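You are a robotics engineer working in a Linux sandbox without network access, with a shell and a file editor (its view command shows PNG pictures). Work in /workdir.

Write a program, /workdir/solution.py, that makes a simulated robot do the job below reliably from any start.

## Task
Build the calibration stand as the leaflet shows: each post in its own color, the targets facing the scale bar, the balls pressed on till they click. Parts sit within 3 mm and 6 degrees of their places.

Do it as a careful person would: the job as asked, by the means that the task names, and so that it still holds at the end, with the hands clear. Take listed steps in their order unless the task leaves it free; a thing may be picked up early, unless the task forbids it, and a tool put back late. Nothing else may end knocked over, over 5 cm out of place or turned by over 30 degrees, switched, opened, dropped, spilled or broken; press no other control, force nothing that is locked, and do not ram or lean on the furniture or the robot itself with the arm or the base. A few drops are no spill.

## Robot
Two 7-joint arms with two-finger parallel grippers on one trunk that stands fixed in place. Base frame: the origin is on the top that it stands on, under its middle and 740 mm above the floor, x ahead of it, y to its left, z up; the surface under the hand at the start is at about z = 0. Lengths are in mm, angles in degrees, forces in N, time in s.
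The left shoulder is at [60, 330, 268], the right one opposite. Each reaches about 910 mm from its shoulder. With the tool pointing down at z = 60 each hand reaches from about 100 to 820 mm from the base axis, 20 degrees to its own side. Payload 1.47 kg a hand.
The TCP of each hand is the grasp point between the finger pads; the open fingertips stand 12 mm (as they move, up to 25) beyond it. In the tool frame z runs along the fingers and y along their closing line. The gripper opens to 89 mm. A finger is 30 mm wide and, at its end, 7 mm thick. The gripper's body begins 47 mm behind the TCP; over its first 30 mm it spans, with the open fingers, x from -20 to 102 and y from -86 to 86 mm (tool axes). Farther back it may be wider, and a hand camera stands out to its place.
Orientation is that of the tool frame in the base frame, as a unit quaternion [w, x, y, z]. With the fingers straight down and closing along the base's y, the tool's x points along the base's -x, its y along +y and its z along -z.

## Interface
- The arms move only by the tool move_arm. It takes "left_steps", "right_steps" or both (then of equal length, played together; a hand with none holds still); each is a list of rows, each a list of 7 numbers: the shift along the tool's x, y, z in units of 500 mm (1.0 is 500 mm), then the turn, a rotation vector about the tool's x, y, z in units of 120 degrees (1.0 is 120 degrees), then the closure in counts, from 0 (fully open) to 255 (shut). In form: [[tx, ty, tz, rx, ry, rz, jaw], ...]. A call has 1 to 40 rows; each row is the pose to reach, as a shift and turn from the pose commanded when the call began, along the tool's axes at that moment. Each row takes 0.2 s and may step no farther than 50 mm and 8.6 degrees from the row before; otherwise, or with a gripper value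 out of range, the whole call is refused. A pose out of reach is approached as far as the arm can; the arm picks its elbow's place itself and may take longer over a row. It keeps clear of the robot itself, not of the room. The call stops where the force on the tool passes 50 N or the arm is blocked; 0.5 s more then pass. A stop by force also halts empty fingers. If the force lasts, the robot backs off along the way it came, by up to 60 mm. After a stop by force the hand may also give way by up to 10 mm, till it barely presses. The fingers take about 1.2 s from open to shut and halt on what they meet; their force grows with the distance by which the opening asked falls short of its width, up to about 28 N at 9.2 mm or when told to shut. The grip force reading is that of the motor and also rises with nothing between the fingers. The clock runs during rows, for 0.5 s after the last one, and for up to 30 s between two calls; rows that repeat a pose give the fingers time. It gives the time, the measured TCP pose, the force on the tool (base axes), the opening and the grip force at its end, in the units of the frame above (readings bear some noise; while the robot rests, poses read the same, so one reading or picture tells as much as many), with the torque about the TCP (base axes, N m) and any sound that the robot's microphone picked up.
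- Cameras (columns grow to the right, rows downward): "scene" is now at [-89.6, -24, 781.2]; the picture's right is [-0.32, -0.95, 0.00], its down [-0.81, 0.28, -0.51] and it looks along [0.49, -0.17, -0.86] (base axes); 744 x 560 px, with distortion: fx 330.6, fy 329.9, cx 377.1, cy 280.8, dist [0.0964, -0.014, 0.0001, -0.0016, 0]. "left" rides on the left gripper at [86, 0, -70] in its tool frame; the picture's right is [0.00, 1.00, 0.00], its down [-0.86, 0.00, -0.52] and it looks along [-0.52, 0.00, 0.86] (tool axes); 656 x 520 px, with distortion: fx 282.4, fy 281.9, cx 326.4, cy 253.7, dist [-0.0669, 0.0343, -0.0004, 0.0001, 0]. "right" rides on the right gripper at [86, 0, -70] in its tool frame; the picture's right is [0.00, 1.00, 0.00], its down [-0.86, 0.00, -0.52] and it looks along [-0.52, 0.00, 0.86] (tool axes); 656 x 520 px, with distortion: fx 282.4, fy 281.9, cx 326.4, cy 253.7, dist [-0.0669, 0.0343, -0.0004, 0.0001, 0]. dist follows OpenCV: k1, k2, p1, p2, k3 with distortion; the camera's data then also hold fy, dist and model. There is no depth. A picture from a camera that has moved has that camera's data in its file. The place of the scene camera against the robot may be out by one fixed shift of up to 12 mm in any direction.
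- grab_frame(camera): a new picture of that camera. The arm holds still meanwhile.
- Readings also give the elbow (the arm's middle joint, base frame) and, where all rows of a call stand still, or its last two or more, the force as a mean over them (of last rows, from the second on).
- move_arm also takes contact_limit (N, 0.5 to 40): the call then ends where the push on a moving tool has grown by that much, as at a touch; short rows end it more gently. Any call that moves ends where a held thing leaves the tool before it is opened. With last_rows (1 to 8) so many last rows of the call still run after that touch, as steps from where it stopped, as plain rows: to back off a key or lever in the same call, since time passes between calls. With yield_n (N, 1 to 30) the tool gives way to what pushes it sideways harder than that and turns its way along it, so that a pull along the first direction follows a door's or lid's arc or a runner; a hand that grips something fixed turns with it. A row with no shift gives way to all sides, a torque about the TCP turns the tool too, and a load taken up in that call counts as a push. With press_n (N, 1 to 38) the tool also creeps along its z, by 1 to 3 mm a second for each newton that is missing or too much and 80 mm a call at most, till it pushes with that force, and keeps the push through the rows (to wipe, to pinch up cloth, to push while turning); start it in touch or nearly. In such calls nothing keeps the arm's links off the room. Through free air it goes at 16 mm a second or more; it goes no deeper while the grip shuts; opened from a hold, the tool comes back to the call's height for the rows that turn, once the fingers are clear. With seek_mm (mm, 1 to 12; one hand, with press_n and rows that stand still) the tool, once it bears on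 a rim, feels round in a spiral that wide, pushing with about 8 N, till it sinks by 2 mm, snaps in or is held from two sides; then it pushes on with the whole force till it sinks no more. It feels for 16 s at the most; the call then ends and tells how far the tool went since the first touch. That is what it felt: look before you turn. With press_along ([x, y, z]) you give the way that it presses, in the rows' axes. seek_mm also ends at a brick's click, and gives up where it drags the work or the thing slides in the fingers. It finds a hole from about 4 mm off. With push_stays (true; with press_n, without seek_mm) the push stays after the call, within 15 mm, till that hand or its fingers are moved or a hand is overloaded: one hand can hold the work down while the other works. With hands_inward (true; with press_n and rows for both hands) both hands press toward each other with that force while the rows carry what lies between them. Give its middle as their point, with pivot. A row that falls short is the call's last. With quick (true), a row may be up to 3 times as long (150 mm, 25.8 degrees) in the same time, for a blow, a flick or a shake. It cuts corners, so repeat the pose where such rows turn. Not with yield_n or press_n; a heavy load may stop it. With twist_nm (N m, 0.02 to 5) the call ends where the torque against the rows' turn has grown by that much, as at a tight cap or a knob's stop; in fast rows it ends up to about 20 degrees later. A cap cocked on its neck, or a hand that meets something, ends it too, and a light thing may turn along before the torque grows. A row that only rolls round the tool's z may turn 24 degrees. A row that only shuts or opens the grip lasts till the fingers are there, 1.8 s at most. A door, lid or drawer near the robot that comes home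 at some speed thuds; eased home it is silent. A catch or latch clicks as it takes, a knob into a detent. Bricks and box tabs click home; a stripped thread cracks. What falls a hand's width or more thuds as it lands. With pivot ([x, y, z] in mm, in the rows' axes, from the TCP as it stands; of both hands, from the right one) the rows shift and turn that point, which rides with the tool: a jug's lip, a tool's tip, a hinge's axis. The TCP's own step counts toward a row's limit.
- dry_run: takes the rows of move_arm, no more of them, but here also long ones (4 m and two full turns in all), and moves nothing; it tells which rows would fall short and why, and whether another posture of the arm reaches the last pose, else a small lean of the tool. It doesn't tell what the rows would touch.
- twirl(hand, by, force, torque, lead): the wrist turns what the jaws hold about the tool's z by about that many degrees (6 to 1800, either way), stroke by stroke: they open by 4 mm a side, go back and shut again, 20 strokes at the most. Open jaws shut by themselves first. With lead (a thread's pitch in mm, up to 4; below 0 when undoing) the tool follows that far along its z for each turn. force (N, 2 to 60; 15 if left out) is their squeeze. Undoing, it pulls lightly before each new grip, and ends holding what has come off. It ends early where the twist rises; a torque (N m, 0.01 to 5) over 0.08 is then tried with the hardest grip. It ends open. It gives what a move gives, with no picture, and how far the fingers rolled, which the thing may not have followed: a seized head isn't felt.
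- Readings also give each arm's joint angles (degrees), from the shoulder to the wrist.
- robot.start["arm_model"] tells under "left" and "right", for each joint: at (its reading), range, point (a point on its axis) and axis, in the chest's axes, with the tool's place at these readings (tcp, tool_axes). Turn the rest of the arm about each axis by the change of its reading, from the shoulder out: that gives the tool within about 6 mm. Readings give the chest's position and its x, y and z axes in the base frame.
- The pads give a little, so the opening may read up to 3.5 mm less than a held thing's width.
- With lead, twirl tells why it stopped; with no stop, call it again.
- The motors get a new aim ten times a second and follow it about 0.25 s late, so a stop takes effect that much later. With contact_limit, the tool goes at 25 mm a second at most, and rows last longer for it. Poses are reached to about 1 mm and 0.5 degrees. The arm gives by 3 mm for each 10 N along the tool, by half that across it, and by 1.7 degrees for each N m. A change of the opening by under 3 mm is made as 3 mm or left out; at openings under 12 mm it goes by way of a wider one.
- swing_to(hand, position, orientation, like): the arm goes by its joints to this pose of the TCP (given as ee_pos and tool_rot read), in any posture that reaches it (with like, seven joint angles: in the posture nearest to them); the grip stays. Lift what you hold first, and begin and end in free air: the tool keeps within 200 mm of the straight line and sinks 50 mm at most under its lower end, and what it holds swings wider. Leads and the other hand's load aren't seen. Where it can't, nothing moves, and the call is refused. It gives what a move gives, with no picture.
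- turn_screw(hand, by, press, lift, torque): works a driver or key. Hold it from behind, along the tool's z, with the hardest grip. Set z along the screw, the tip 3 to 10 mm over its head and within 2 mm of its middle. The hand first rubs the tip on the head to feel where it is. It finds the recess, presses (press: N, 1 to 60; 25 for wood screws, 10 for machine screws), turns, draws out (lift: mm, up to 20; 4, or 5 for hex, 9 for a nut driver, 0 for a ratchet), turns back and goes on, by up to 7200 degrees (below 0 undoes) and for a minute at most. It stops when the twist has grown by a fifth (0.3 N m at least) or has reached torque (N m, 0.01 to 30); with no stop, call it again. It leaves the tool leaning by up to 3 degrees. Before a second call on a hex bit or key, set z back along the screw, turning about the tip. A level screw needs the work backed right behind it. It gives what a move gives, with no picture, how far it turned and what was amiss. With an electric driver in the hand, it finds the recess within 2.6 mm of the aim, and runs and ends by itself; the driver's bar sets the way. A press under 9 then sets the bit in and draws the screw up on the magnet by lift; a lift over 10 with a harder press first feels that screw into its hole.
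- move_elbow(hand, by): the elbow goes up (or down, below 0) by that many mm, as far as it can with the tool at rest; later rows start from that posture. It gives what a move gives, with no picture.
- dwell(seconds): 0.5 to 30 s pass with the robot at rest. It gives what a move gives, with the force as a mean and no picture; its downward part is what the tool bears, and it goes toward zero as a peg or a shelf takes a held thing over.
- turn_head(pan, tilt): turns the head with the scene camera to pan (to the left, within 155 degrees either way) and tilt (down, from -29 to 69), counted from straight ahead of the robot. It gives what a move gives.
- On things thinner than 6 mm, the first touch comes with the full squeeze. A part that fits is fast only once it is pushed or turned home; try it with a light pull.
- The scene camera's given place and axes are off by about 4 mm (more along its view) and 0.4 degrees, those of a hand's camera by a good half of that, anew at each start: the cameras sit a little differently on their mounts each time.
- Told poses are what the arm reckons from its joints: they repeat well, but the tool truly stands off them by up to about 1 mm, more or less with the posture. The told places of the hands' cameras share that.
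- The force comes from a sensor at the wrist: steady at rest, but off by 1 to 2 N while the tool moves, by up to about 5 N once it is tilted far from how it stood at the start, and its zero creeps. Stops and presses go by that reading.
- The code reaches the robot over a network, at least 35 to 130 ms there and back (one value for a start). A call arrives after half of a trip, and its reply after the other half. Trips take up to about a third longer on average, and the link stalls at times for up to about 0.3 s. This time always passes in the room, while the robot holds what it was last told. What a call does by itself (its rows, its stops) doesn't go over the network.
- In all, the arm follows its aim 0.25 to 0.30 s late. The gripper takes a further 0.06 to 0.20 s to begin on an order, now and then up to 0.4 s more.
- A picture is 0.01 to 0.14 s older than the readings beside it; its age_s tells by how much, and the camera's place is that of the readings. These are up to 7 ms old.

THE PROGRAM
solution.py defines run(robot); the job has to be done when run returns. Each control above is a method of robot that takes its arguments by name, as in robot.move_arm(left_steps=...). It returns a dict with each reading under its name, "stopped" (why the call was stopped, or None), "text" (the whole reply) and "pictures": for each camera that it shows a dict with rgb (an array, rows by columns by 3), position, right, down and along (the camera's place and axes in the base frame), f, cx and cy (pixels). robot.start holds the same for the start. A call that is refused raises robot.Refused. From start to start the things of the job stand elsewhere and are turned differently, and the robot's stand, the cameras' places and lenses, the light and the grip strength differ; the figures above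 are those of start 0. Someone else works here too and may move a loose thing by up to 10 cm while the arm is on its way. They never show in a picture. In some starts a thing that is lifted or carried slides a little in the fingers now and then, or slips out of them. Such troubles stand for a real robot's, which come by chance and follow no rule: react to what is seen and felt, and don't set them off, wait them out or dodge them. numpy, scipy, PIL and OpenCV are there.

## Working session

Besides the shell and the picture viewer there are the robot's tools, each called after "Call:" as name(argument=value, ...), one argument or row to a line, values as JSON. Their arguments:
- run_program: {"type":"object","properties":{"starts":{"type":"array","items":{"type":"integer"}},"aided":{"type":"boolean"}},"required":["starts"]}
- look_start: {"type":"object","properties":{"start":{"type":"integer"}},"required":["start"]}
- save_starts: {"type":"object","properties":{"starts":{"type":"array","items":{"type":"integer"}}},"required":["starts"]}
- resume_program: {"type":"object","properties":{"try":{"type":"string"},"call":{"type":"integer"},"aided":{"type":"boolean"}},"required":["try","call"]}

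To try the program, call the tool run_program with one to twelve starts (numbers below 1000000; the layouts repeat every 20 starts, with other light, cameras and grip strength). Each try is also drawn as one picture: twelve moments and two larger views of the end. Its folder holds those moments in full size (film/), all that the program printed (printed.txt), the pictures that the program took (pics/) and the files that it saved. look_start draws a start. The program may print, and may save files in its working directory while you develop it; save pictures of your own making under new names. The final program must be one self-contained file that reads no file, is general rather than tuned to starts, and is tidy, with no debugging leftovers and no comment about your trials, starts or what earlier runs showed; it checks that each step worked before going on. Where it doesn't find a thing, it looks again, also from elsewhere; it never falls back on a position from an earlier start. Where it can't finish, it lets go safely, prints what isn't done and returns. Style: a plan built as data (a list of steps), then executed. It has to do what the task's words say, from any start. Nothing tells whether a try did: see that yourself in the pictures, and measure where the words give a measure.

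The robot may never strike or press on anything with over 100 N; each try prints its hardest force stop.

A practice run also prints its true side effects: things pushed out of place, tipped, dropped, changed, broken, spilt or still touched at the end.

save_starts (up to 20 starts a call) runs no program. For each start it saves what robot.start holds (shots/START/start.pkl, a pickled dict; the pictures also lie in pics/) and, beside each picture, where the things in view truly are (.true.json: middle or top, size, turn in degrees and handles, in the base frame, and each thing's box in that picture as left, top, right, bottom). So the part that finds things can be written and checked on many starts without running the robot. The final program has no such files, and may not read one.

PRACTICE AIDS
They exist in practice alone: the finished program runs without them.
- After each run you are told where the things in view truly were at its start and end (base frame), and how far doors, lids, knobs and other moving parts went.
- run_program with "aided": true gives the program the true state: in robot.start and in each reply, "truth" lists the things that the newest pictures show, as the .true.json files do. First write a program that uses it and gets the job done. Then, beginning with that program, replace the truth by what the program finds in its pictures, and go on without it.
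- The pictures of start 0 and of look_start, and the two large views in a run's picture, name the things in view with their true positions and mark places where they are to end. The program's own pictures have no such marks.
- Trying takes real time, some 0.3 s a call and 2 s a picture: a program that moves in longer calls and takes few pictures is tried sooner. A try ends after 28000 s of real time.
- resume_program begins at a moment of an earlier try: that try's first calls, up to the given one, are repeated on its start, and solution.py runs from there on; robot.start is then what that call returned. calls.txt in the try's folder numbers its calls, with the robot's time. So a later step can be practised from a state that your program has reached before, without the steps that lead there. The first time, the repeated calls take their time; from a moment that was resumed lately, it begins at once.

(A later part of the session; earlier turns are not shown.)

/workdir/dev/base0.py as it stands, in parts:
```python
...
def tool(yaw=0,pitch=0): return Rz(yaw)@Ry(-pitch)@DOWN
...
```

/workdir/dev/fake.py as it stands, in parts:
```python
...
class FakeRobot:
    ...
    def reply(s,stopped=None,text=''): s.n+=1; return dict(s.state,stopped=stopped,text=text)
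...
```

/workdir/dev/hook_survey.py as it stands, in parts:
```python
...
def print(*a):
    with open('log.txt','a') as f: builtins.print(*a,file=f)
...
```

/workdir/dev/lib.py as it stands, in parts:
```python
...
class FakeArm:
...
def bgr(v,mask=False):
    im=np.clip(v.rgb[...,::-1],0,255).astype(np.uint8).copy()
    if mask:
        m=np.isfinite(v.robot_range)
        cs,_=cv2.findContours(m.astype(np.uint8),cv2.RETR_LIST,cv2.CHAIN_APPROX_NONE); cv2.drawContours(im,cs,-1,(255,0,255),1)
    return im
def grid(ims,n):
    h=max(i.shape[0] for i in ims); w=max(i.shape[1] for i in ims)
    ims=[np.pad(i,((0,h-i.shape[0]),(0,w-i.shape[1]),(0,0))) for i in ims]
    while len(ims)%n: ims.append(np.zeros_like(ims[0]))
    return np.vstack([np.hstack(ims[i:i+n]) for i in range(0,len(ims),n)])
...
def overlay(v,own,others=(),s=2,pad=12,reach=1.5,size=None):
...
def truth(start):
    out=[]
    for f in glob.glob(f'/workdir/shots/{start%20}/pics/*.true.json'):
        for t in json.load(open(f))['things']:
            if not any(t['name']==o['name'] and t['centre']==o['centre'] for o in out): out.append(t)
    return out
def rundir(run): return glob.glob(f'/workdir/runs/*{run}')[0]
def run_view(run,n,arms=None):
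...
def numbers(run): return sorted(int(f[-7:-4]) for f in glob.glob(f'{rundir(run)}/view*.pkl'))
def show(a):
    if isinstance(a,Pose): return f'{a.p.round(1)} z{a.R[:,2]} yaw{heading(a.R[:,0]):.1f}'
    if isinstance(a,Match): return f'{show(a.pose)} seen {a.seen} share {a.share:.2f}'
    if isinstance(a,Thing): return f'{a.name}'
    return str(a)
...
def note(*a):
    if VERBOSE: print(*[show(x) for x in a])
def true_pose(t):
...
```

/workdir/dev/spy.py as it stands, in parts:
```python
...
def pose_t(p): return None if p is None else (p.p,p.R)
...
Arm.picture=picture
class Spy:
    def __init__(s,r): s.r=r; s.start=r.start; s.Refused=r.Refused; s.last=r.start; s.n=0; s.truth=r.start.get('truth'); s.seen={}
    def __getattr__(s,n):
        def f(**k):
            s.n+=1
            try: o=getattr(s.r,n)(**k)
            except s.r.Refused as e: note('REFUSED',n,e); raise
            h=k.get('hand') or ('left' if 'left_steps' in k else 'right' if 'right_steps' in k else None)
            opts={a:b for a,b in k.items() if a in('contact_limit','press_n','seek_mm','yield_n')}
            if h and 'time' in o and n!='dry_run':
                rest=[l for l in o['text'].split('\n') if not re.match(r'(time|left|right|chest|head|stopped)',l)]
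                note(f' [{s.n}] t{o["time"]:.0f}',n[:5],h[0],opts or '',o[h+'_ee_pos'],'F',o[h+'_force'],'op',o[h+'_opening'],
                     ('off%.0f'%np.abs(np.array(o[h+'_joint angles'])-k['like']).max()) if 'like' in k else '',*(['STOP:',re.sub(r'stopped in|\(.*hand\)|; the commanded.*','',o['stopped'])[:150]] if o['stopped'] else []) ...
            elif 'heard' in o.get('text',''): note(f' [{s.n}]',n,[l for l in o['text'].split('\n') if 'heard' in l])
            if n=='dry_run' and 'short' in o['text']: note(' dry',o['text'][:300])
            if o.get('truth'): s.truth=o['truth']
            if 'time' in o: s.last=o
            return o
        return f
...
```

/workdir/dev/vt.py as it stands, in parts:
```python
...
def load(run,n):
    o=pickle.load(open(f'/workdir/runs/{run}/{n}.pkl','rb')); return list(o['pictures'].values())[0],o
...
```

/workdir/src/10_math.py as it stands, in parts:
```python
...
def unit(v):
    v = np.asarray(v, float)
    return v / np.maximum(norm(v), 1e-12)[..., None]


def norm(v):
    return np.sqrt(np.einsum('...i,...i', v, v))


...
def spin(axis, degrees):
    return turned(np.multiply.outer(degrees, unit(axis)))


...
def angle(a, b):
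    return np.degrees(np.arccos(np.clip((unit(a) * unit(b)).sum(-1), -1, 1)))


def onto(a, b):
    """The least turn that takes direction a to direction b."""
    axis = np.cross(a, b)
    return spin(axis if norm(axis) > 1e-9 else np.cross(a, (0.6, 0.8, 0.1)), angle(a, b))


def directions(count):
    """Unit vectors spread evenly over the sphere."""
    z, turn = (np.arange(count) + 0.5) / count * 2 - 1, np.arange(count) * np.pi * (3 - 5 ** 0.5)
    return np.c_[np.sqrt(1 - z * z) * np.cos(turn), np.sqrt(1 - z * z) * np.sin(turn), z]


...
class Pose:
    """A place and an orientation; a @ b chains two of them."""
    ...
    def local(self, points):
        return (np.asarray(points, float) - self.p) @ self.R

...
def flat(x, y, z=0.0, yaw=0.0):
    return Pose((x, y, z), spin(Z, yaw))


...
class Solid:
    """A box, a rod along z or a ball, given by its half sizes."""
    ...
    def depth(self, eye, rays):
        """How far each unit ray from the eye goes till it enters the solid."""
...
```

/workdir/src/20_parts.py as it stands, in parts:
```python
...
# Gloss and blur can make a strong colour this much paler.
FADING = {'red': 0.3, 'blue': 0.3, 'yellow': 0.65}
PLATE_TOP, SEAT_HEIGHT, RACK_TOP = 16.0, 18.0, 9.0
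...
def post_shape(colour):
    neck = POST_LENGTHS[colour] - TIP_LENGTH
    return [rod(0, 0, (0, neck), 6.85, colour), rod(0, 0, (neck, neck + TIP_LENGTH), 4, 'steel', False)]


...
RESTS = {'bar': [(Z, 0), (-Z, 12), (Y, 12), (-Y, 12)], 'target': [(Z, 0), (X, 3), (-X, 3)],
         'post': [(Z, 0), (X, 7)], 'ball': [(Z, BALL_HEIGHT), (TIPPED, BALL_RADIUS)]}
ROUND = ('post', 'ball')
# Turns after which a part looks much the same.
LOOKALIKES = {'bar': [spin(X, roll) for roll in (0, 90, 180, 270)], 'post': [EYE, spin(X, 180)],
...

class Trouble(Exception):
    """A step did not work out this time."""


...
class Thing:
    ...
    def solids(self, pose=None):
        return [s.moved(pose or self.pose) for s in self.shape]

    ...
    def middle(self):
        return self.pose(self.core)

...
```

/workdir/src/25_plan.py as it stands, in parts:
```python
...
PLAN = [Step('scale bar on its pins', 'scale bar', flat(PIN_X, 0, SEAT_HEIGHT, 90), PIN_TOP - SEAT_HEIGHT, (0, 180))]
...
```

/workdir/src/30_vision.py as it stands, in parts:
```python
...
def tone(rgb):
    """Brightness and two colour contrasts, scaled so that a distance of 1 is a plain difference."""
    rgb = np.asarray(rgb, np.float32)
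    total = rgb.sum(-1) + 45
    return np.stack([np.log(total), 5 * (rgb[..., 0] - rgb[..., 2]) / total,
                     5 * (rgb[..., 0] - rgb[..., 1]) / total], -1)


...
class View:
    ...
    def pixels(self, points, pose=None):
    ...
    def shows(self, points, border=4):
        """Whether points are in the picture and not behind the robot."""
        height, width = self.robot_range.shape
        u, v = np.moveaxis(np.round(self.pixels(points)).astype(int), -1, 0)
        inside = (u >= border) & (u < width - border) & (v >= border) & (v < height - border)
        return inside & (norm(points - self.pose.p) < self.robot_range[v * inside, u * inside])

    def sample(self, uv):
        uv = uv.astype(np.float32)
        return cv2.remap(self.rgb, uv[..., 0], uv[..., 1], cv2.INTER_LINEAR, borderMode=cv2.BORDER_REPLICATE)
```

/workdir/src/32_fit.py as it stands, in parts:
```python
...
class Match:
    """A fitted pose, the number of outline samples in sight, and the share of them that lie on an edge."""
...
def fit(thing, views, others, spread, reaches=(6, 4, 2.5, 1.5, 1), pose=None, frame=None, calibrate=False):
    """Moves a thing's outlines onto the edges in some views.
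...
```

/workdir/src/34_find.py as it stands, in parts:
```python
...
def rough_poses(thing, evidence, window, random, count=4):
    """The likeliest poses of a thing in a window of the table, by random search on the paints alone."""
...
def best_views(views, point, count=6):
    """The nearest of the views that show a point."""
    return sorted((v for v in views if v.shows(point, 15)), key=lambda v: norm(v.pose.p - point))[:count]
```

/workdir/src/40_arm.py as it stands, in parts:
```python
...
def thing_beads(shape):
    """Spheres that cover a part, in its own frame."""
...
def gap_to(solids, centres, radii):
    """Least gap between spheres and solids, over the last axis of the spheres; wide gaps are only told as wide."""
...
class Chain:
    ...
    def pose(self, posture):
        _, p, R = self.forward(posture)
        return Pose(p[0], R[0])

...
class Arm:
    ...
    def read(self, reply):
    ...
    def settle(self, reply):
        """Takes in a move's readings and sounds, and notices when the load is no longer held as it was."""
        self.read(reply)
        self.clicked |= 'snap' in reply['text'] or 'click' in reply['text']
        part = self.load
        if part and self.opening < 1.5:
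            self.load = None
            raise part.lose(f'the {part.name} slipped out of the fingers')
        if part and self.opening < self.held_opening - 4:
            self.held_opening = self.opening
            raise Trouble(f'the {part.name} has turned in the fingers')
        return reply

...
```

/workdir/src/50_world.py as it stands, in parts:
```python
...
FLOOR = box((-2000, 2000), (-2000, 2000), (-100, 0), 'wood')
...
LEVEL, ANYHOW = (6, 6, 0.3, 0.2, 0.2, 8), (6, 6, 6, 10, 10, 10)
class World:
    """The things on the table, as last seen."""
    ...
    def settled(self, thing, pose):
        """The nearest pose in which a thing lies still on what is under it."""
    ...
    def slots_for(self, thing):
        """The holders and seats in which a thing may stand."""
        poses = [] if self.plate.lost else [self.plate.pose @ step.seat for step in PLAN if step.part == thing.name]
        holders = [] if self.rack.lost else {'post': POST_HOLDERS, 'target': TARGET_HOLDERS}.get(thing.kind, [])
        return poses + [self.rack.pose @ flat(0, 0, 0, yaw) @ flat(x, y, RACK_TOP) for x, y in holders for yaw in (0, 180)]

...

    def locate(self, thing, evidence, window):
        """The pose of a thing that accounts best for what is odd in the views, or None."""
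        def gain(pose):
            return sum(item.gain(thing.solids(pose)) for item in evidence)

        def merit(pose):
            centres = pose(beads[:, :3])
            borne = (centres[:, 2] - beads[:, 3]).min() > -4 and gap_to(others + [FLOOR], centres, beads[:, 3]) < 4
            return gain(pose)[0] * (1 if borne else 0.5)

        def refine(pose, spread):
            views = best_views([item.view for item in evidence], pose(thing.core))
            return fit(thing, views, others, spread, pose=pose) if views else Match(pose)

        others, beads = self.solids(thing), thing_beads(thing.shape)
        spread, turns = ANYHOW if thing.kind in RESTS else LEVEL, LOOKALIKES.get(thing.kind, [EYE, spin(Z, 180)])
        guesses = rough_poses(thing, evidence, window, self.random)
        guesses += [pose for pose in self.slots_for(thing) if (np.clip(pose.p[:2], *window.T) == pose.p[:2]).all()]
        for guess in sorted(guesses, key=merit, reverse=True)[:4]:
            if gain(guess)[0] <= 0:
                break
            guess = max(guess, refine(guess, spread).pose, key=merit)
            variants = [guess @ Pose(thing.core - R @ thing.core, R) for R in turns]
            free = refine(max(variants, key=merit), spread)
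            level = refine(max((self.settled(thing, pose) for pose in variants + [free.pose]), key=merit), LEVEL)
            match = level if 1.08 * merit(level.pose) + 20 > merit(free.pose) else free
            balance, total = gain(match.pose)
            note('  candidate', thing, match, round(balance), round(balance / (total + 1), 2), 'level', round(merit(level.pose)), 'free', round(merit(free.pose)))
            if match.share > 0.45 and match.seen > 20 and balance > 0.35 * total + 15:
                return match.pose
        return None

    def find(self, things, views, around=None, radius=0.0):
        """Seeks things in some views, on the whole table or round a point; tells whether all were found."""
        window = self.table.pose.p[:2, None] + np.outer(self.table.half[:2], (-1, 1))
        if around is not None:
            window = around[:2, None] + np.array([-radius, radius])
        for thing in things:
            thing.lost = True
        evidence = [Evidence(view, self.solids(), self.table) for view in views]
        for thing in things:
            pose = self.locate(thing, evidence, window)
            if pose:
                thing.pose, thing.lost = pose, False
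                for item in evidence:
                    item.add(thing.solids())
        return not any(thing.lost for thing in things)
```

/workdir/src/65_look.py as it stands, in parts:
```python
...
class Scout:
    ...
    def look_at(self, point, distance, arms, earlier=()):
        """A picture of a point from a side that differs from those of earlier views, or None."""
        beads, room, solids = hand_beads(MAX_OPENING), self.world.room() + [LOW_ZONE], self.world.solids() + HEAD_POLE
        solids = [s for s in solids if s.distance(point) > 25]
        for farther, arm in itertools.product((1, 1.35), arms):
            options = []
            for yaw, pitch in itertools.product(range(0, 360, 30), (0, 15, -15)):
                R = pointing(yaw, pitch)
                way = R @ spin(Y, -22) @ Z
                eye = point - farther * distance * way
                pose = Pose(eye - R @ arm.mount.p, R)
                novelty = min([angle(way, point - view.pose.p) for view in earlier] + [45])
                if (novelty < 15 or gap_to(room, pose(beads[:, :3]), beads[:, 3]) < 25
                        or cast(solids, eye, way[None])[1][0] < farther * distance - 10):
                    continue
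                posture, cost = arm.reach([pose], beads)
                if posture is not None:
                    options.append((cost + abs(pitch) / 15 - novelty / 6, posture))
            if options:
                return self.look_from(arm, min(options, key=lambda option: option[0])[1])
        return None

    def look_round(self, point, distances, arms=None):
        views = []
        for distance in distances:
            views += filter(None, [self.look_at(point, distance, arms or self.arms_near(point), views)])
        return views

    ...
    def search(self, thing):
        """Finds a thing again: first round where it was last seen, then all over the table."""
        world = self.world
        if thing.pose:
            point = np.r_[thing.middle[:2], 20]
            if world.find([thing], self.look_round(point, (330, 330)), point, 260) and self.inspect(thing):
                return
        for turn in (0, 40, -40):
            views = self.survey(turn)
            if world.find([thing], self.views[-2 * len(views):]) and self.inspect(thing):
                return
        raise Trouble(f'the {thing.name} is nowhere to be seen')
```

Call:
run_program(
  starts=[20,27,32,24],
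)

```text
start 20: the program ran to its end; ended at 538 s after 317 calls; force stops 0; side effects: none; picture: runs/009_start20/film.png
truly, at the start (base frame, mm): blue post middle [380.0, 165.0, 64.0], turned -90.0 degrees; red post middle [380.0, 105.0, 49.0], turned -90.0 degrees; yellow post middle [380.0, 45.0, 79.0], turned -90.0 degrees; checkered target middle [310.0, 145.0, 43.0], turned -90.0 degrees; checkered target middle [310.0, 65.0, 43.0], turned -90.0 degrees; scale bar middle [329.0, -564.0, 6.0], turned 11.0 degrees; white ball middle [468.0, -217.0, 24.0], turned 122.0 degrees; white ball middle [231.0, -416.0, 24.0], turned -72.0 degrees; white ball middle [200.0, -216.0, 24.0], turned 55.0 degrees; calibration plate middle [325.0, -150.0, 20.0], turned -90.0 degrees; leaflet middle [639.0, -266.0, 133.0], turned -83.0 degrees
truly, at the end (base frame, mm): blue post middle [360.0, -235.0, 73.0], turned -13.0 degrees; red post middle [360.0, -65.0, 58.0], turned -2.0 degrees; yellow post middle [365.0, -150.0, 88.0], turned -25.0 degrees; checkered target middle [317.0, -102.0, 52.0], turned -90.0 degrees; checkered target middle [317.0, -198.0, 52.0], turned -90.0 degrees; scale bar middle [277.0, -150.0, 24.0], turned 90.0 degrees; white ball middle [360.0, -65.0, 112.0], turned -123.0 degrees; white ball middle [365.0, -150.0, 172.0], turned -48.0 degrees; white ball middle [360.0, -235.0, 142.0], turned -16.0 degrees
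The stand is built and checked.

start 27: the program ran to its end; ended at 861 s after 505 calls; force stops 0; side effects: none; picture: runs/009_start27/film.png
truly, at the start (base frame, mm): blue post middle [380.0, 415.0, 64.0], turned -90.0 degrees; red post middle [380.0, 355.0, 49.0], turned -90.0 degrees; yellow post middle [380.0, 295.0, 79.0], turned -90.0 degrees; checkered target middle [310.0, 395.0, 43.0], turned -90.0 degrees; checkered target middle [310.0, 315.0, 43.0], turned -90.0 degrees; scale bar middle [252.0, -196.0, 6.0], turned 42.0 degrees; white ball middle [477.0, -91.0, 24.0], turned -162.0 degrees; white ball middle [475.0, -247.0, 24.0], turned 76.0 degrees; white ball middle [347.0, -315.0, 24.0], turned 134.0 degrees; calibration plate middle [325.0, 100.0, 20.0], turned -90.0 degrees; leaflet middle [648.0, 150.0, 133.0], turned -85.0 degrees
truly, at the end (base frame, mm): blue post middle [380.0, 415.0, 64.0], turned -90.0 degrees; red post middle [380.0, 355.0, 49.0], turned -90.0 degrees; yellow post middle [380.0, 295.0, 79.0], turned -90.0 degrees; checkered target middle [310.0, 395.0, 43.0], turned -90.0 degrees; checkered target middle [310.0, 315.0, 43.0], turned -90.0 degrees; scale bar middle [252.0, -196.0, 6.0], turned 42.0 degrees; white ball middle [477.0, -91.0, 24.0], turned -162.0 degrees; white ball middle [475.0, -247.0, 24.0], turned 76.0 degrees; white ball middle [347.0, -315.0, 24.0], turned 134.0 degrees
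Going back over it: the blue post is nowhere to be seen.
Going back over it: the blue post is nowhere to be seen.
Going back over it: the blue post is nowhere to be seen.
Going back over it: the blue post is nowhere to be seen.
Going back over it: the blue post is nowhere to be seen.
Not done: scale bar on its pins.
Not done: target in the right slot, facing the bar.
Not done: target in the left slot, facing the bar.
Not done: yellow post in its socket.
Not done: blue post in its socket.
Not done: red post in its socket.
Not done: ball pressed on the red post.
Not done: ball pressed on the blue post.
Not done: ball pressed on the yellow post.
The stand could not be checked as finished.

start 32: the program ran to its end; ended at 639 s after 368 calls; force stops 0; side effects: none; picture: runs/009_start32/film.png
truly, at the start (base frame, mm): blue post middle [280.0, 415.0, 64.0], turned -90.0 degrees; red post middle [280.0, 355.0, 49.0], turned -90.0 degrees; yellow post middle [280.0, 295.0, 79.0], turned -90.0 degrees; checkered target middle [210.0, 395.0, 43.0], turned -90.0 degrees; checkered target middle [210.0, 315.0, 43.0], turned -90.0 degrees; scale bar middle [355.0, 80.0, 6.0], turned 109.0 degrees; white ball middle [368.0, -116.0, 24.0], turned 27.0 degrees; white ball middle [97.0, 22.0, 24.0], turned 20.0 degrees; white ball middle [128.0, -169.0, 24.0], turned 30.0 degrees; leaflet middle [542.0, 102.0, 133.0], turned -94.0 degrees; calibration plate middle [225.0, 100.0, 20.0], turned -90.0 degrees
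truly, at the end (base frame, mm): blue post middle [260.0, 15.0, 73.0], turned -147.0 degrees; red post middle [260.0, 185.0, 58.0], turned -114.0 degrees; yellow post middle [265.0, 100.0, 88.0], turned 164.0 degrees; checkered target middle [217.0, 52.0, 52.0], turned -90.0 degrees; checkered target middle [217.0, 148.0, 52.0], turned -90.0 degrees; scale bar middle [177.0, 100.0, 24.0], turned 90.0 degrees; white ball middle [260.0, 185.0, 112.0], turned -155.0 degrees; white ball middle [260.0, 15.0, 142.0], turned -162.0 degrees; white ball middle [265.0, 100.0, 172.0], turned 18.0 degrees
Going back over it: the ball has turned in the fingers.
Going back over it: the ball slipped out of the fingers.
Going back over it: the ball is not where it was.
The stand is built and checked.

start 24: the program ran to its end; ended at 598 s after 351 calls; force stops 0; side effects: none; picture: runs/009_start24/film.png
truly, at the start (base frame, mm): blue post middle [380.0, 415.0, 64.0], turned -90.0 degrees; red post middle [380.0, 355.0, 49.0], turned -90.0 degrees; yellow post middle [380.0, 295.0, 79.0], turned -90.0 degrees; checkered target middle [310.0, 395.0, 43.0], turned -90.0 degrees; checkered target middle [310.0, 315.0, 43.0], turned -90.0 degrees; scale bar middle [183.0, -52.0, 6.0], turned 3.0 degrees; white ball middle [251.0, -77.0, 17.0], turned -70.0 degrees; white ball middle [359.0, -262.0, 24.0], turned -174.0 degrees; white ball middle [249.0, -116.0, 24.0], turned -57.0 degrees; leaflet middle [554.0, -22.0, 133.0], turned -100.0 degrees; calibration plate middle [325.0, 100.0, 20.0], turned -90.0 degrees
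truly, at the end (base frame, mm): blue post middle [360.0, 15.0, 73.0], turned 105.0 degrees; red post middle [360.0, 185.0, 58.0], turned 105.0 degrees; yellow post middle [365.0, 100.0, 88.0], turned -45.0 degrees; checkered target middle [317.0, 148.0, 52.0], turned -91.0 degrees; checkered target middle [317.0, 52.0, 52.0], turned -89.0 degrees; scale bar middle [277.0, 100.0, 24.0], turned 90.0 degrees; white ball middle [365.0, 100.0, 172.0], turned -162.0 degrees; white ball middle [360.0, 15.0, 142.0], turned 178.0 degrees; white ball middle [360.0, 185.0, 112.0], turned -97.0 degrees
The stand is built and checked.
```

```bash
cd /workdir && grep -E "candidate|calibrate|END" runs/009_start27/log.txt | head -42 | cut -c1-170; grep END runs/009_*/log.txt; grep -B14 -A14 -m1 TROUBLE runs/009_start32/log.txt | cut -c1-190
```

```text
  candidate leaflet [555.7 144.3   0.1] z[0. 0. 1.] yaw4.5 seen 304 share 0.86 26952 0.96 level 26952 free 26982 
  candidate plate [326.   98.4   0.1] z[ 0. -0.  1.] yaw-0.1 seen 1522 share 0.78 11445 0.77 level 11445 free 11464 
  candidate rack [346.6 363.6  -0.1] z[-0.  0.  1.] yaw-0.2 seen 650 share 0.60 7302 0.68 level 7302 free 7283 
  candidate peg strip [ 380.5 -157.     0. ] z[0. 0. 1.] yaw179.9 seen 496 share 0.90 3547 0.81 level 3547 free 3548 
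  candidate case [ 693.4 -455.7   -0.1] z[ 0. -0.  1.] yaw-176.1 seen 343 share 0.48 2738 0.49 level 2738 free 2738 
  candidate lens [693.7 679.2  -0. ] z[-0.  0.  1.] yaw150.8 seen 65 share 0.95 253 0.71 level 253 free 253 
calibrate right 6 [324.9 100.5   0.1] z[ 0. -0.  1.] yaw0.2 seen 3096 share 0.92 [-0.03 -2.89  5.71 -0.05  0.43  0.06] 
calibrate left 6 [325.7  98.6   0.1] z[ 0. -0.  1.] yaw-0.4 seen 3088 share 0.89 [-1.7   0.1  -1.34 -0.16 -0.08  0.29] 
  candidate scale bar [ 252.2 -195.7   12.1] z[ 0.  0. -1.] yaw-138.1 seen 348 share 0.89 1596 0.59 level 1596 free 751 
  candidate ball [477.  -92.3  29.1] z[-0.  0.  1.] yaw150.7 seen 250 share 0.75 2100 0.72 level 2100 free 2114 
  candidate ball [ 348.2 -315.6   29. ] z[0. 0. 1.] yaw83.9 seen 171 share 0.77 796 0.6 level 796 free 800 
  candidate ball [ 476.2 -247.3   29. ] z[-0.  0.  1.] yaw161.1 seen 171 share 0.80 706 0.58 level 706 free 727 
  candidate red post [381.4 354.   21.1] z[0.02 0.02 1.  ] yaw94.1 seen 157 share 0.84 232 0.57 level 188 free 232 
  candidate yellow post [381.6 292.7   9. ] z[0. 0. 1.] yaw66.2 seen 335 share 0.56 2117 0.61 level 2117 free 1993 
  candidate target [311.1 315.6   8.9] z[-0. -0.  1.] yaw-0.1 seen 473 share 0.58 1064 0.52 level 1064 free 1083 
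  candidate target [311.6 395.5   8.9] z[-0. -0.  1.] yaw-1.0 seen 282 share 0.70 162 0.17 level 162 free 134 
  candidate target [553.8 323.8  -0.1] z[-0. -0.  1.] yaw146.3 seen 215 share 0.48 18 0.83 level 18 free 6 
  candidate scale bar [ 266.8 -182.2   -0.1] z[ 0. -0.  1.] yaw41.9 seen 862 share 0.73 2295 0.48 level 2295 free 2375 
  candidate ball [476.9 -90.6  28.8] z[ 0. -0.  1.] yaw127.3 seen 138 share 0.99 1203 1.0 level 1203 free 1186 
  candidate ball [ 348.4 -315.3   29. ] z[ 0. -0.  1.] yaw-62.1 seen 141 share 0.93 2212 0.83 level 2212 free 2211 
  candidate ball [ 476.  -246.9   28.9] z[-0. -0.  1.] yaw-76.2 seen 130 share 0.97 770 0.89 level 770 free 766 
  candidate red post [381.  354.5   9. ] z[-0. -0.  1.] yaw49.0 seen 119 share 0.77 167 0.69 level 167 free 166 
  candidate yellow post [381.8 294.1   9. ] z[-0.  0.  1.] yaw46.3 seen 319 share 0.84 1845 0.76 level 1845 free 1821 
  candidate target [305.2 310.7  -0.1] z[0.01 0.03 1.  ] yaw1.0 seen 140 share 0.57 243 0.64 level 183 free 243 
  candidate blue post [382.  414.6   9. ] z[0. 0. 1.] yaw101.9 seen 423 share 0.73 143 0.13 level 143 free 145 
  candidate blue post [382.2 414.3   9. ] z[0. 0. 1.] yaw172.5 seen 277 share 0.83 136 0.18 level 136 free 106 
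  candidate blue post [382.3 414.1   9. ] z[-0.  0.  1.] yaw121.8 seen 287 share 0.80 202 0.22 level 202 free 164 
  candidate blue post [382.9 414.4   9. ] z[-0. -0.  1.] yaw85.2 seen 193 share 0.93 39 0.11 level 39 free 47 
  candidate blue post [382.6 414.5   9. ] z[ 0. -0.  1.] yaw167.6 seen 280 share 0.83 140 0.19 level 140 free 147 
  candidate blue post [382.6 414.4   9. ] z[-0.  0.  1.] yaw-175.5 seen 294 share 0.81 224 0.24 level 224 free 197 
  candidate blue post [383.  415.2   9. ] z[ 0. -0.  1.] yaw-46.9 seen 183 share 0.86 32 0.09 level 32 free 40 
  candidate blue post [382.4 414.    9. ] z[-0.  0.  1.] yaw-178.2 seen 281 share 0.84 129 0.17 level 129 free 122 
  candidate blue post [382.6 414.3   9. ] z[-0.  0.  1.] yaw-4.0 seen 291 share 0.81 219 0.24 level 219 free 195 
  candidate blue post [383.  415.1   9. ] z[-0. -0.  1.] yaw135.2 seen 180 share 0.84 51 0.15 level 51 free 46 
  candidate blue post [382.7 415.    9. ] z[-0. -0.  1.] yaw178.9 seen 281 share 0.80 160 0.22 level 160 free 153 
  candidate blue post [383.  414.2   9. ] z[-0.  0.  1.] yaw-88.1 seen 300 share 0.82 215 0.23 level 215 free 209 
  candidate blue post [356.6  10.8  64.7] z[ 0.1   0.1  -0.99] yaw82.3 seen 28 share 0.39 23 0.47 level -245 free 11 
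  candidate blue post [383.  415.3   9. ] z[ 0. -0.  1.] yaw-71.8 seen 182 share 0.89 55 0.16 level 55 free 63 
  candidate blue post [382.5 414.5   9. ] z[-0.  0.  1.] yaw164.5 seen 281 share 0.84 135 0.18 level 135 free 110 
  candidate blue post [382.9 414.7   9. ] z[-0.  0.  1.] yaw-174.4 seen 297 share 0.81 203 0.22 level 203 free 177 
END real 678 cpu 139 sim 860.8 calls 505 
runs/009_start20/log.txt:END real 474 cpu 80 sim 537.6 calls 317 
runs/009_start24/log.txt:END real 504 cpu 84 sim 597.7 calls 351 
runs/009_start27/log.txt:END real 678 cpu 139 sim 860.8 calls 505 
runs/009_start32/log.txt:END real 553 cpu 100 sim 639.3 calls 368 
 [251] t443 move_ r  [258.6, 178.9, 173.7] F [0.1, 0.2, -0.1] op 53.9   
 [252] picture right 
sight ball #252 [260.1 184.9 116.7] z[ 0.02 -0.02  1.  ] yaw46.1 seen 94 share 0.96   moved [ 0.2 -0.  -0.3] [-1.   1.7  0. ]
carry ball pressed on the blue post right [ 127.5 -167.    39.8] z[ 0.   -0.21 -0.98] yaw-90.0 [262.3  14.6 158.1] z[-0.21  0.02 -0.98] yaw173.6 4.5 
 [253] t450 swing r  [127.9, -166.9, 224.1] F [0.1, 0.1, 0.3] op 53.9 off3  
 [254] t451 swing r  [128.1, -167.4, 104.8] F [-0.1, 0.1, 0.1] op 53.9 off5  
 [256] picture right 
sight ball #256 [ 127.6 -169.    28.9] z[-0. -0.  1.] yaw-158.5 seen 76 share 1.00   moved [ 0.1  0.3 -0.1] [0. 0. 0.]
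 [258] t454 move_ r {'contact_limit': 12} [127.3, -166.2, 85.2] F [0.1, -0.1, 0.3] op 53.9   
 [259] t457 move_ r {'contact_limit': 8} [127.3, -167.3, 39.1] F [-0.1, 0.4, 0.1] op 53.9   
 [260] t459 move_ r  [127.3, -167.2, 39.7] F [-0.1, 0.3, 0.4] op 37.1   
 [261] picture right 
sight ball #261 [ 127.2 -169.    28.8] z[-0.  0.  1.] yaw-158.5 seen 78 share 0.94   moved [-0.4  0.  -0.1] [-0.1 -0.  -0. ]
 [262] t461 move_ r  [127.4, -167.1, 104.9] F [-0.1, 0.3, -0.2] op 3.5  STOP:  row 10 : the held thing left the tool  
TROUBLE the ball has turned in the fingers 
 [263] t464 move_ r {'contact_limit': 10} [126.9, -167.3, 135.0] F [0.1, 0.4, 0.1] op 0.0   
TROUBLE the ball slipped out of the fingers 
 [264] t465 move_ r  [126.9, -167.4, 135.0] F [0.1, 0.3, -0.2] op 9.9   
 [265] t469 move_ r {'contact_limit': 15} [127.2, -160.5, 199.6] F [0.3, 0.1, -0.2] op 9.9   
 [266] t471 swing r  [94.2, -150.1, 255.2] F [0.2, 0.0, 0.1] op 9.9 off1  
 [268] t475 move_ r  [94.2, -150.3, 255.2] F [0.0, 0.1, -0.1] op 88.4   
 [269] picture right 
 [270] t479 swing r  [160.5, -188.2, 255.2] F [0.1, 0.1, 0.1] op 88.4 off3  
 [272] picture right 
  candidate ball [194.8 -56.1  19. ] z[-0.49 -0.79  0.37] yaw-29.8 seen 92 share 0.99 408 0.9 level 408 free 411 
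 [273] t483 swing r  [184.5, -56.1, 133.6] F [0.3, 0.1, -0.1] op 88.4 off2  
 [275] picture right 
 [276] t489 swing r  [205.6, -56.5, 168.9] F [0.2, 0.3, 0.1] op 88.4 off1  
 [277] t490 swing r  [204.8, -56.7, 133.4] F [0.1, -0.2, 0.0] op 88.4 off1  
```

```bash
cd /workdir && cat > dev/t_x.py <<'EOF'
exec(open('/workdir/dev/lib.py').read())
ims=[]
for run in ('009_start27','009_start20','009_start24','009_start32'):
    N=numbers(run); ref=run_view('009_start20',numbers('009_start20')[25]); last=run_view(run,N[30]); P=last.w.plate.pose
    post=Thing('b','post',post_shape('blue'),P@flat(55,315,9)); k=0
    for n in N[:32]:
        v=run_view(run,n)
        if v.shows(post.middle,40) and norm(v.pose.p-post.middle)<480 and k<4 and angle(v.pose.p-post.middle,Z)>15:
            k+=1; c=v.pixels(post.middle).astype(int); lo=np.clip(c-45,0,[566,430]); im=cv2.resize(bgr(v)[lo[1]:lo[1]+90,lo[0]:lo[0]+90],None,fx=3,fy=3)
            pts=post.pose(np.c_[np.zeros(8),np.zeros(8),np.linspace(25,90,8)]); rgb=v.sample(v.pixels(pts)[None])[0].mean(0)
            ra=v.sample(v.pixels((P@flat(20,255,9))(np.c_[np.zeros(8),np.linspace(-70,70,8),np.zeros(8)]))[None])[0]; ra=np.median(ra,0)
            print(run[-2:],n,v.arm.side,rgb.round(),tone(rgb)[1:].round(2),'rack',ra.round(),tone(ra)[1:].round(2)); ims.append(im)
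cv2.imwrite('v/a.png',grid(ims,6))
EOF
python3 dev/t_x.py
```

```text
27 16 left [50. 58. 68.] [-0.42 -0.2 ] rack [68. 70. 70.] [-0.03 -0.03]
27 42 right [35. 30. 23.] [0.47 0.18] rack [74. 76. 78.] [-0.08 -0.04]
27 54 left [17. 12.  8.] [0.53 0.28] rack [38. 32. 23.] [0.56 0.23]
27 79 left [31. 42. 53.] [-0.63 -0.31] rack [65. 64. 63.] [0.04 0.02]
20 10 left [32. 44. 62.] [-0.81 -0.32] rack [63. 64. 64.] [-0.04 -0.04]
20 13 left [49. 57. 69.] [-0.46 -0.2 ] rack [68. 70. 70.] [-0.03 -0.04]
20 42 right [18. 38. 56.] [-1.21 -0.65] rack [68. 69. 66.] [ 0.02 -0.02]
20 54 left [40. 38. 53.] [-0.35  0.07] rack [68. 71. 70.] [-0.03 -0.04]
24 17 left [49. 57. 63.] [-0.32 -0.18] rack [69. 71. 66.] [ 0.06 -0.04]
24 43 right [35. 31. 24.] [0.43 0.15] rack [70. 75. 74.] [-0.07 -0.09]
24 49 left [36. 41. 52.] [-0.45 -0.13] rack [68. 69. 68.] [ 0.   -0.03]
24 79 left [25. 39. 51.] [-0.84 -0.47] rack [64. 65. 64.] [ 0.01 -0.01]
32 79 left [34. 47. 56.] [-0.61 -0.36] rack [70. 68. 65.] [0.11 0.04]
32 82 left [15. 29. 49.] [-1.21 -0.49] rack [64. 66. 66.] [-0.03 -0.04]
32 108 left [12. 26. 43.] [-1.26 -0.55] rack [50. 52. 52.] [-0.06 -0.05]
```

View /workdir/v/a.png

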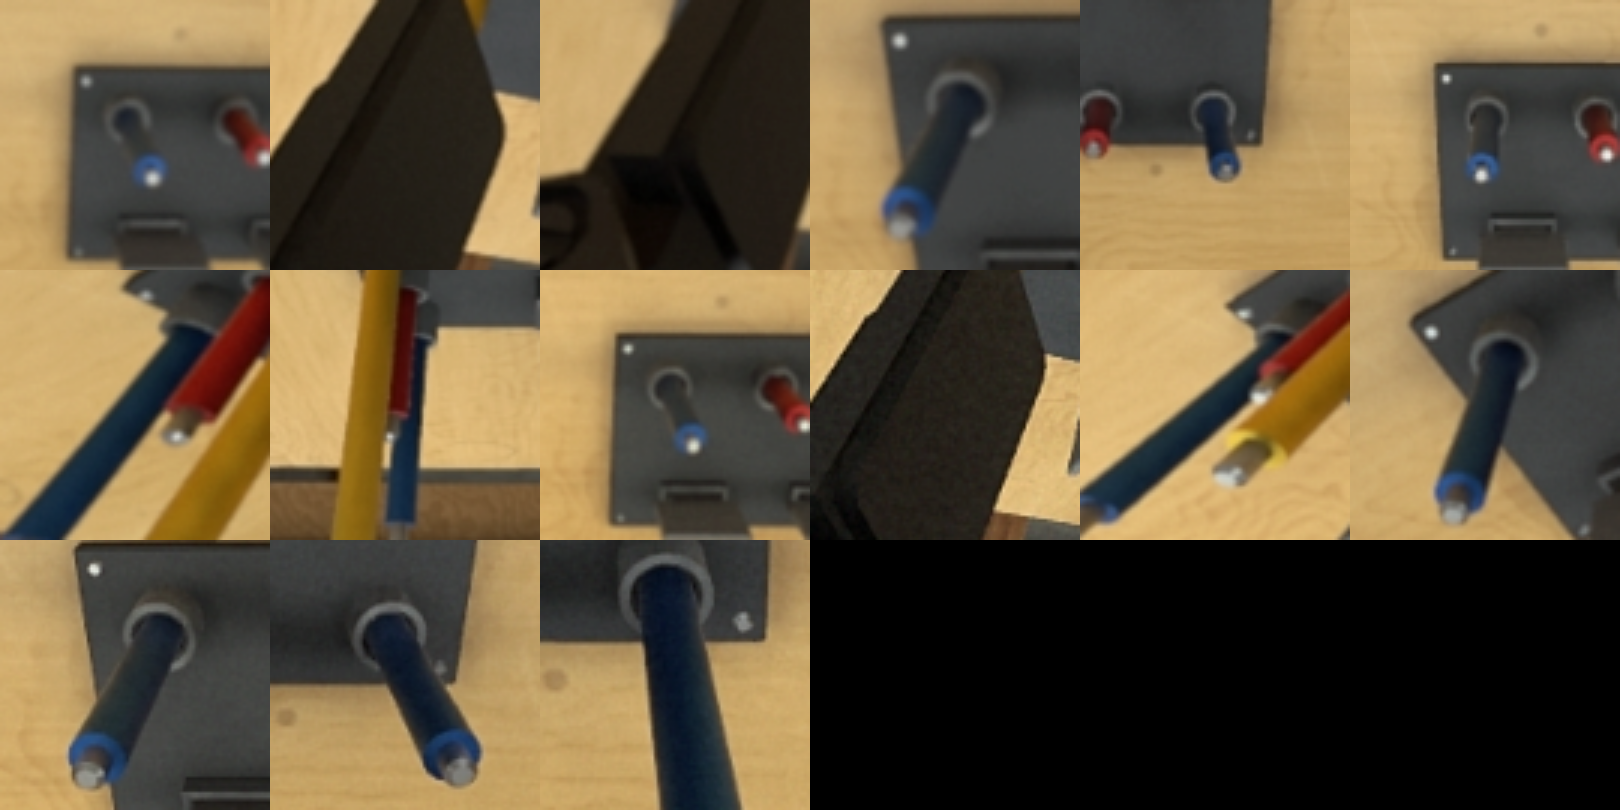

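```bash
cd /workdir && python3 - <<'EOF'
p='src/20_parts.py'; s=open(p).read()
a=s.index("# Turns after which"); b=s.index("\n\nclass Trouble")
s=s[:a]+'''# Moves about its middle after which a part looks much the same.
LOOKALIKES = {'bar': [Pose(shift * X, spin(X, roll)) for roll in (0, 90, 180, 270) for shift in (0, -20, 20)],
              'post': [Pose(), Pose(R=spin(X, 180))],
              'target': [Pose(R=spin(X, roll) @ spin(Z, yaw)) for roll in (0, 90, 180, 270) for yaw in (0, 180)],
              'ball': [Pose()] + [Pose(R=onto(Z, way)) for way in directions(60)]}
'''+s[b:]
s=s.replace("FADING = {'red': 0.3, 'blue': 0.3,","FADING = {'red': 0.25, 'blue': 0.2,")
open(p,'w').write(s)
p='src/50_world.py'; s=open(p).read()
a=s.index("    def locate("); b=s.index("    def find(self")
s=s[:a]+'''    def locate(self, thing, evidence, window):
        """The pose of a thing that accounts best for what is odd in the views, or None."""
        others, beads, slots = self.solids(thing), thing_beads(thing.shape), self.slots_for(thing)
        boards = [FLOOR] + [t.solids()[0] for t in self.fixtures if not t.lost]
        spread = ANYHOW if thing.kind in RESTS else LEVEL
        changes = [Pose(thing.core) @ change @ Pose(-thing.core)
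                   for change in LOOKALIKES.get(thing.kind, [Pose(), flat(0, 0, 0, 180)])]

        def gain(pose):
            return sum(item.gain(thing.solids(pose)) for item in evidence)

        def merit(pose):
            centres, radii = pose(beads[:, :3]), beads[:, 3]
            borne = gap_to(boards, centres, radii) > -3 and gap_to(others + [FLOOR], centres, radii) < 4
            in_slot = any(norm(slot.p - pose.p) < 3 and angle(slot.R[:, 2], pose.R[:, 2]) < 1 for slot in slots)
            return gain(pose)[0] * (1.25 if in_slot else 1 if borne else 0.5)

        def refine(pose, spread):
            views = best_views([item.view for item in evidence], pose(thing.core))
            return fit(thing, views, others, spread, pose=pose) if views else Match(pose)

        guesses = [pose for pose in slots + [thing.pose] if pose and (np.clip(pose.p[:2], *window.T) == pose.p[:2]).all()]
        guesses += rough_poses(thing, evidence, window, self.random)
        for guess in sorted(guesses, key=merit, reverse=True)[:4]:
            if merit(guess) <= 0:
                break
            guess = max(guess, refine(guess, spread).pose, key=merit)
            variants = [guess @ change for change in changes]
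            free = refine(max(variants, key=merit), spread)
            near = [slot for slot in slots if norm(slot(thing.core) - guess(thing.core)) < 25]
            level = refine(max(near + [self.settled(thing, pose) for pose in variants + [free.pose]], key=merit), LEVEL)
            scores = [merit(match.pose) * (0.3 + match.share) for match in (level, free)]
            match = level if 1.12 * scores[0] + 20 > scores[1] else free
            balance, total = gain(match.pose)
            note('  candidate', thing, match, round(balance), round(balance / (total + 1), 2), 'level/free', np.round(scores))
            if match.share > 0.45 and match.seen > 20 and balance > 30 and match.share + balance / total > 0.85:
                return match.pose
        return None

'''+s[b:]
s=s.replace("window = around[:2, None] + np.array([-radius, radius])","window = around[:2, None] + np.array([-radius, radius])")
open(p,'w').write(s)
p='src/30_vision.py'; s=open(p).read()
s=s.replace('''    def sample(self''','''    def sees(self, point):
        """Whether a point lies well within the picture and clear of the fingers too."""
        way = self.tool.local(point) - self.tool.local(self.pose.p)
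        return self.shows(point, 15) and all(
            s.depth(self.tool.local(self.pose.p), unit(way)[None])[0] > norm(way) for s in self.fingers)

    def sample(self''')
open(p,'w').write(s)
p='src/34_find.py'; s=open(p).read()
s=s.replace("if v.shows(point, 15))","if v.sees(point))")
open(p,'w').write(s)
p='src/65_look.py'; s=open(p).read()
s=s.replace("(0, 15, -15)):","(15, 0, 28, -12)):").replace("cost + abs(pitch) / 15 - novelty / 6","cost + abs(pitch - 15) / 12 - novelty / 6 + self.world.random.random()")
s=s.replace('''        if thing.pose:
            point = np.r_[thing.middle[:2], 20]
''','''        last = thing.pose or (thing.kind in ('post', 'target') and world.rack.pose)
        if last:
            point = np.r_[last(thing.core)[:2], 20]
''')
s=s.replace("if world.find([thing], self.look_round(point, (330, 330)), point, 260) and","if world.find([thing], self.look_round(point, (300, 300)), point, 260) and")
open(p,'w').write(s)
p='src/40_arm.py'; s=open(p).read()
s=s.replace("if part and self.opening < 1.5:","if part and (self.opening < 1.5 or 'left the tool' in (reply['stopped'] or '')):")
open(p,'w').write(s)
p='dev/spy.py'; s=open(p).read()
s=s.replace("class Spy:",'''_find=World.find; FINDS=[]
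def find(self,things,views,around=None,radius=0.0):
    rec=dict(things=[self.things.index(t) for t in things],views=[v.number for v in views],around=around,radius=radius,errors={v.arm.side:v.arm.camera_error.copy() for v in views},
             world=[(pose_t(t.pose),t.lost,t.seated and PLAN.index(t.seated)) for t in self.things],table=(self.table.pose.p,self.table.half))
    note(f'find {len(FINDS)}',things[0].name,rec['views'],around,radius); r=_find(self,things,views,around,radius)
    rec['result']=[None if t.lost else pose_t(t.pose) for t in things]; FINDS.append(rec); pickle.dump(FINDS,open('finds.pkl','wb')); return r
World.find=find
class Spy:''')
open(p,'w').write(s)
EOF
cat >> dev/lib.py <<'EOF'
def replay(run,k):
    rec=pickle.load(open(f'{rundir(run)}/finds.pkl','rb'))[k]; arms={s:FakeArm(s) for s in('left','right')}
    for s,e in rec['errors'].items(): arms[s].camera_error=e
    V=[run_view(run,n,arms) for n in rec['views']]; w=World(); w.table=Solid('box',Pose(rec['table'][0]),rec['table'][1],'wood')
    for t,(p,lost,seated) in zip(w.things,rec['world']): t.pose=p and Pose(*p); t.lost=lost; t.seated=None if seated is None else PLAN[seated]
    return w,[w.things[i] for i in rec['things']],V,rec
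EOF
cat > dev/re.py <<'EOF'
exec(open('/workdir/dev/lib.py').read())
# usage: re.py run k  -> replays find k, draws result
VERBOSE=True
w,things,V,rec=replay(sys.argv[1],int(sys.argv[2])); print('was',[r and show(Pose(*r)) for r in rec['result']])
w.find(things,V,rec['around'],rec['radius']); t=things[0]
if t.pose: cv2.imwrite('/workdir/v/a.png',grid([overlay(v,t.solids(),w.solids(t),size=400,pad=25) for v in (best_views(V,t.middle,4) or V)],4))
EOF
mv dev/re.py dev/refind.py
cat > dev/sum.py <<'EOF'
import sys,glob,re
exec(open('/workdir/dev/lib.py').read())
# usage: sum.py NNN  -> initial finds against truth, troubles, odd insertions
for d in sorted(glob.glob(f'/workdir/runs/{sys.argv[1]}_*')):
    st=int(d.split('start')[1]); L=open(d+'/log.txt').read().split('\n'); out=[]
    n=int([re.search(r'\[(\d+)\] picture',l) for l in L[[i for i,l in enumerate(L) if l.startswith(('carry','detour','END'))][0]:] if 'picture' in l][0].group(1)) if any(l.startswith('carry') for l in L) else None
    if n:
        w=run_view(d.split('/')[-1],n).w; T=[true_pose(t) for t in truth(st) if true_pose(t)]
        for th in w.things:
            c=[p for nm,p in T if nm==th.name]
            if th.lost: out.append(th.name+' LOST')
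            elif c and th.kind in RESTS:
                p=min(c,key=lambda p:norm(p.p-th.pose.p)); e=norm(p.p-th.pose.p); a=angle(p.R[:,2],th.pose.R[:,2])
                if 2.5<e<40 or (a>3 and e<40): out.append(f'{th.name} {e:.1f}/{a:.0f}')
    ins=[float(re.findall(r'-?[\d.]+',l.split(']')[0])[2]) for l in L if l.startswith('insert')]
    low=[l.split('#')[0][6:]+re.search(r'#\d+',l).group(0)+' '+re.search(r'share (\S+)',l).group(1) for l in L if l.startswith('sight') and float(re.search(r'share (\S+)',l).group(1))<.6]
    print(st,'init',out,'ins',np.round(ins,1).tolist(),'low',low,'thud',sum('thud' in l for l in L),'refused',sum('REFUSED' in l for l in L),[l for l in L if l.startswith('END')][0][4:])
EOF
python3 dev/sum.py 009 | cut -c1-400; ./build.sh dev/spy.py
```

```text
20 init ['case LOST'] ins [-0.3, -0.7, -0.8, 0.2, 0.0, -0.0, 1.6, 1.3, 1.0] low [] thud 0 refused 0 real 474 cpu 80 sim 537.6 calls 317 
24 init ['ball 6.0/68', 'target 2.5/0', 'target 2.7/1'] ins [-0.9, 10.7, -0.4, 0.7, 1.2, 0.7, 1.2, 0.9, 1.4] low ['plate #330 0.59'] thud 0 refused 0 real 504 cpu 84 sim 597.7 calls 351 
27 init [] ins [] low [] thud 0 refused 0 real 678 cpu 139 sim 860.8 calls 505 
32 init [] ins [-0.4, -0.9, 0.4, 0.7, -0.2, 19.2, 0.9, 0.7, 1.0] low ['plate #219 0.51', 'ball #287 0.08', 'yellow post #346 0.00', 'yellow post #348 0.00'] thud 0 refused 0 real 553 cpu 100 sim 639.3 calls 368 
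1899 solution.py
```

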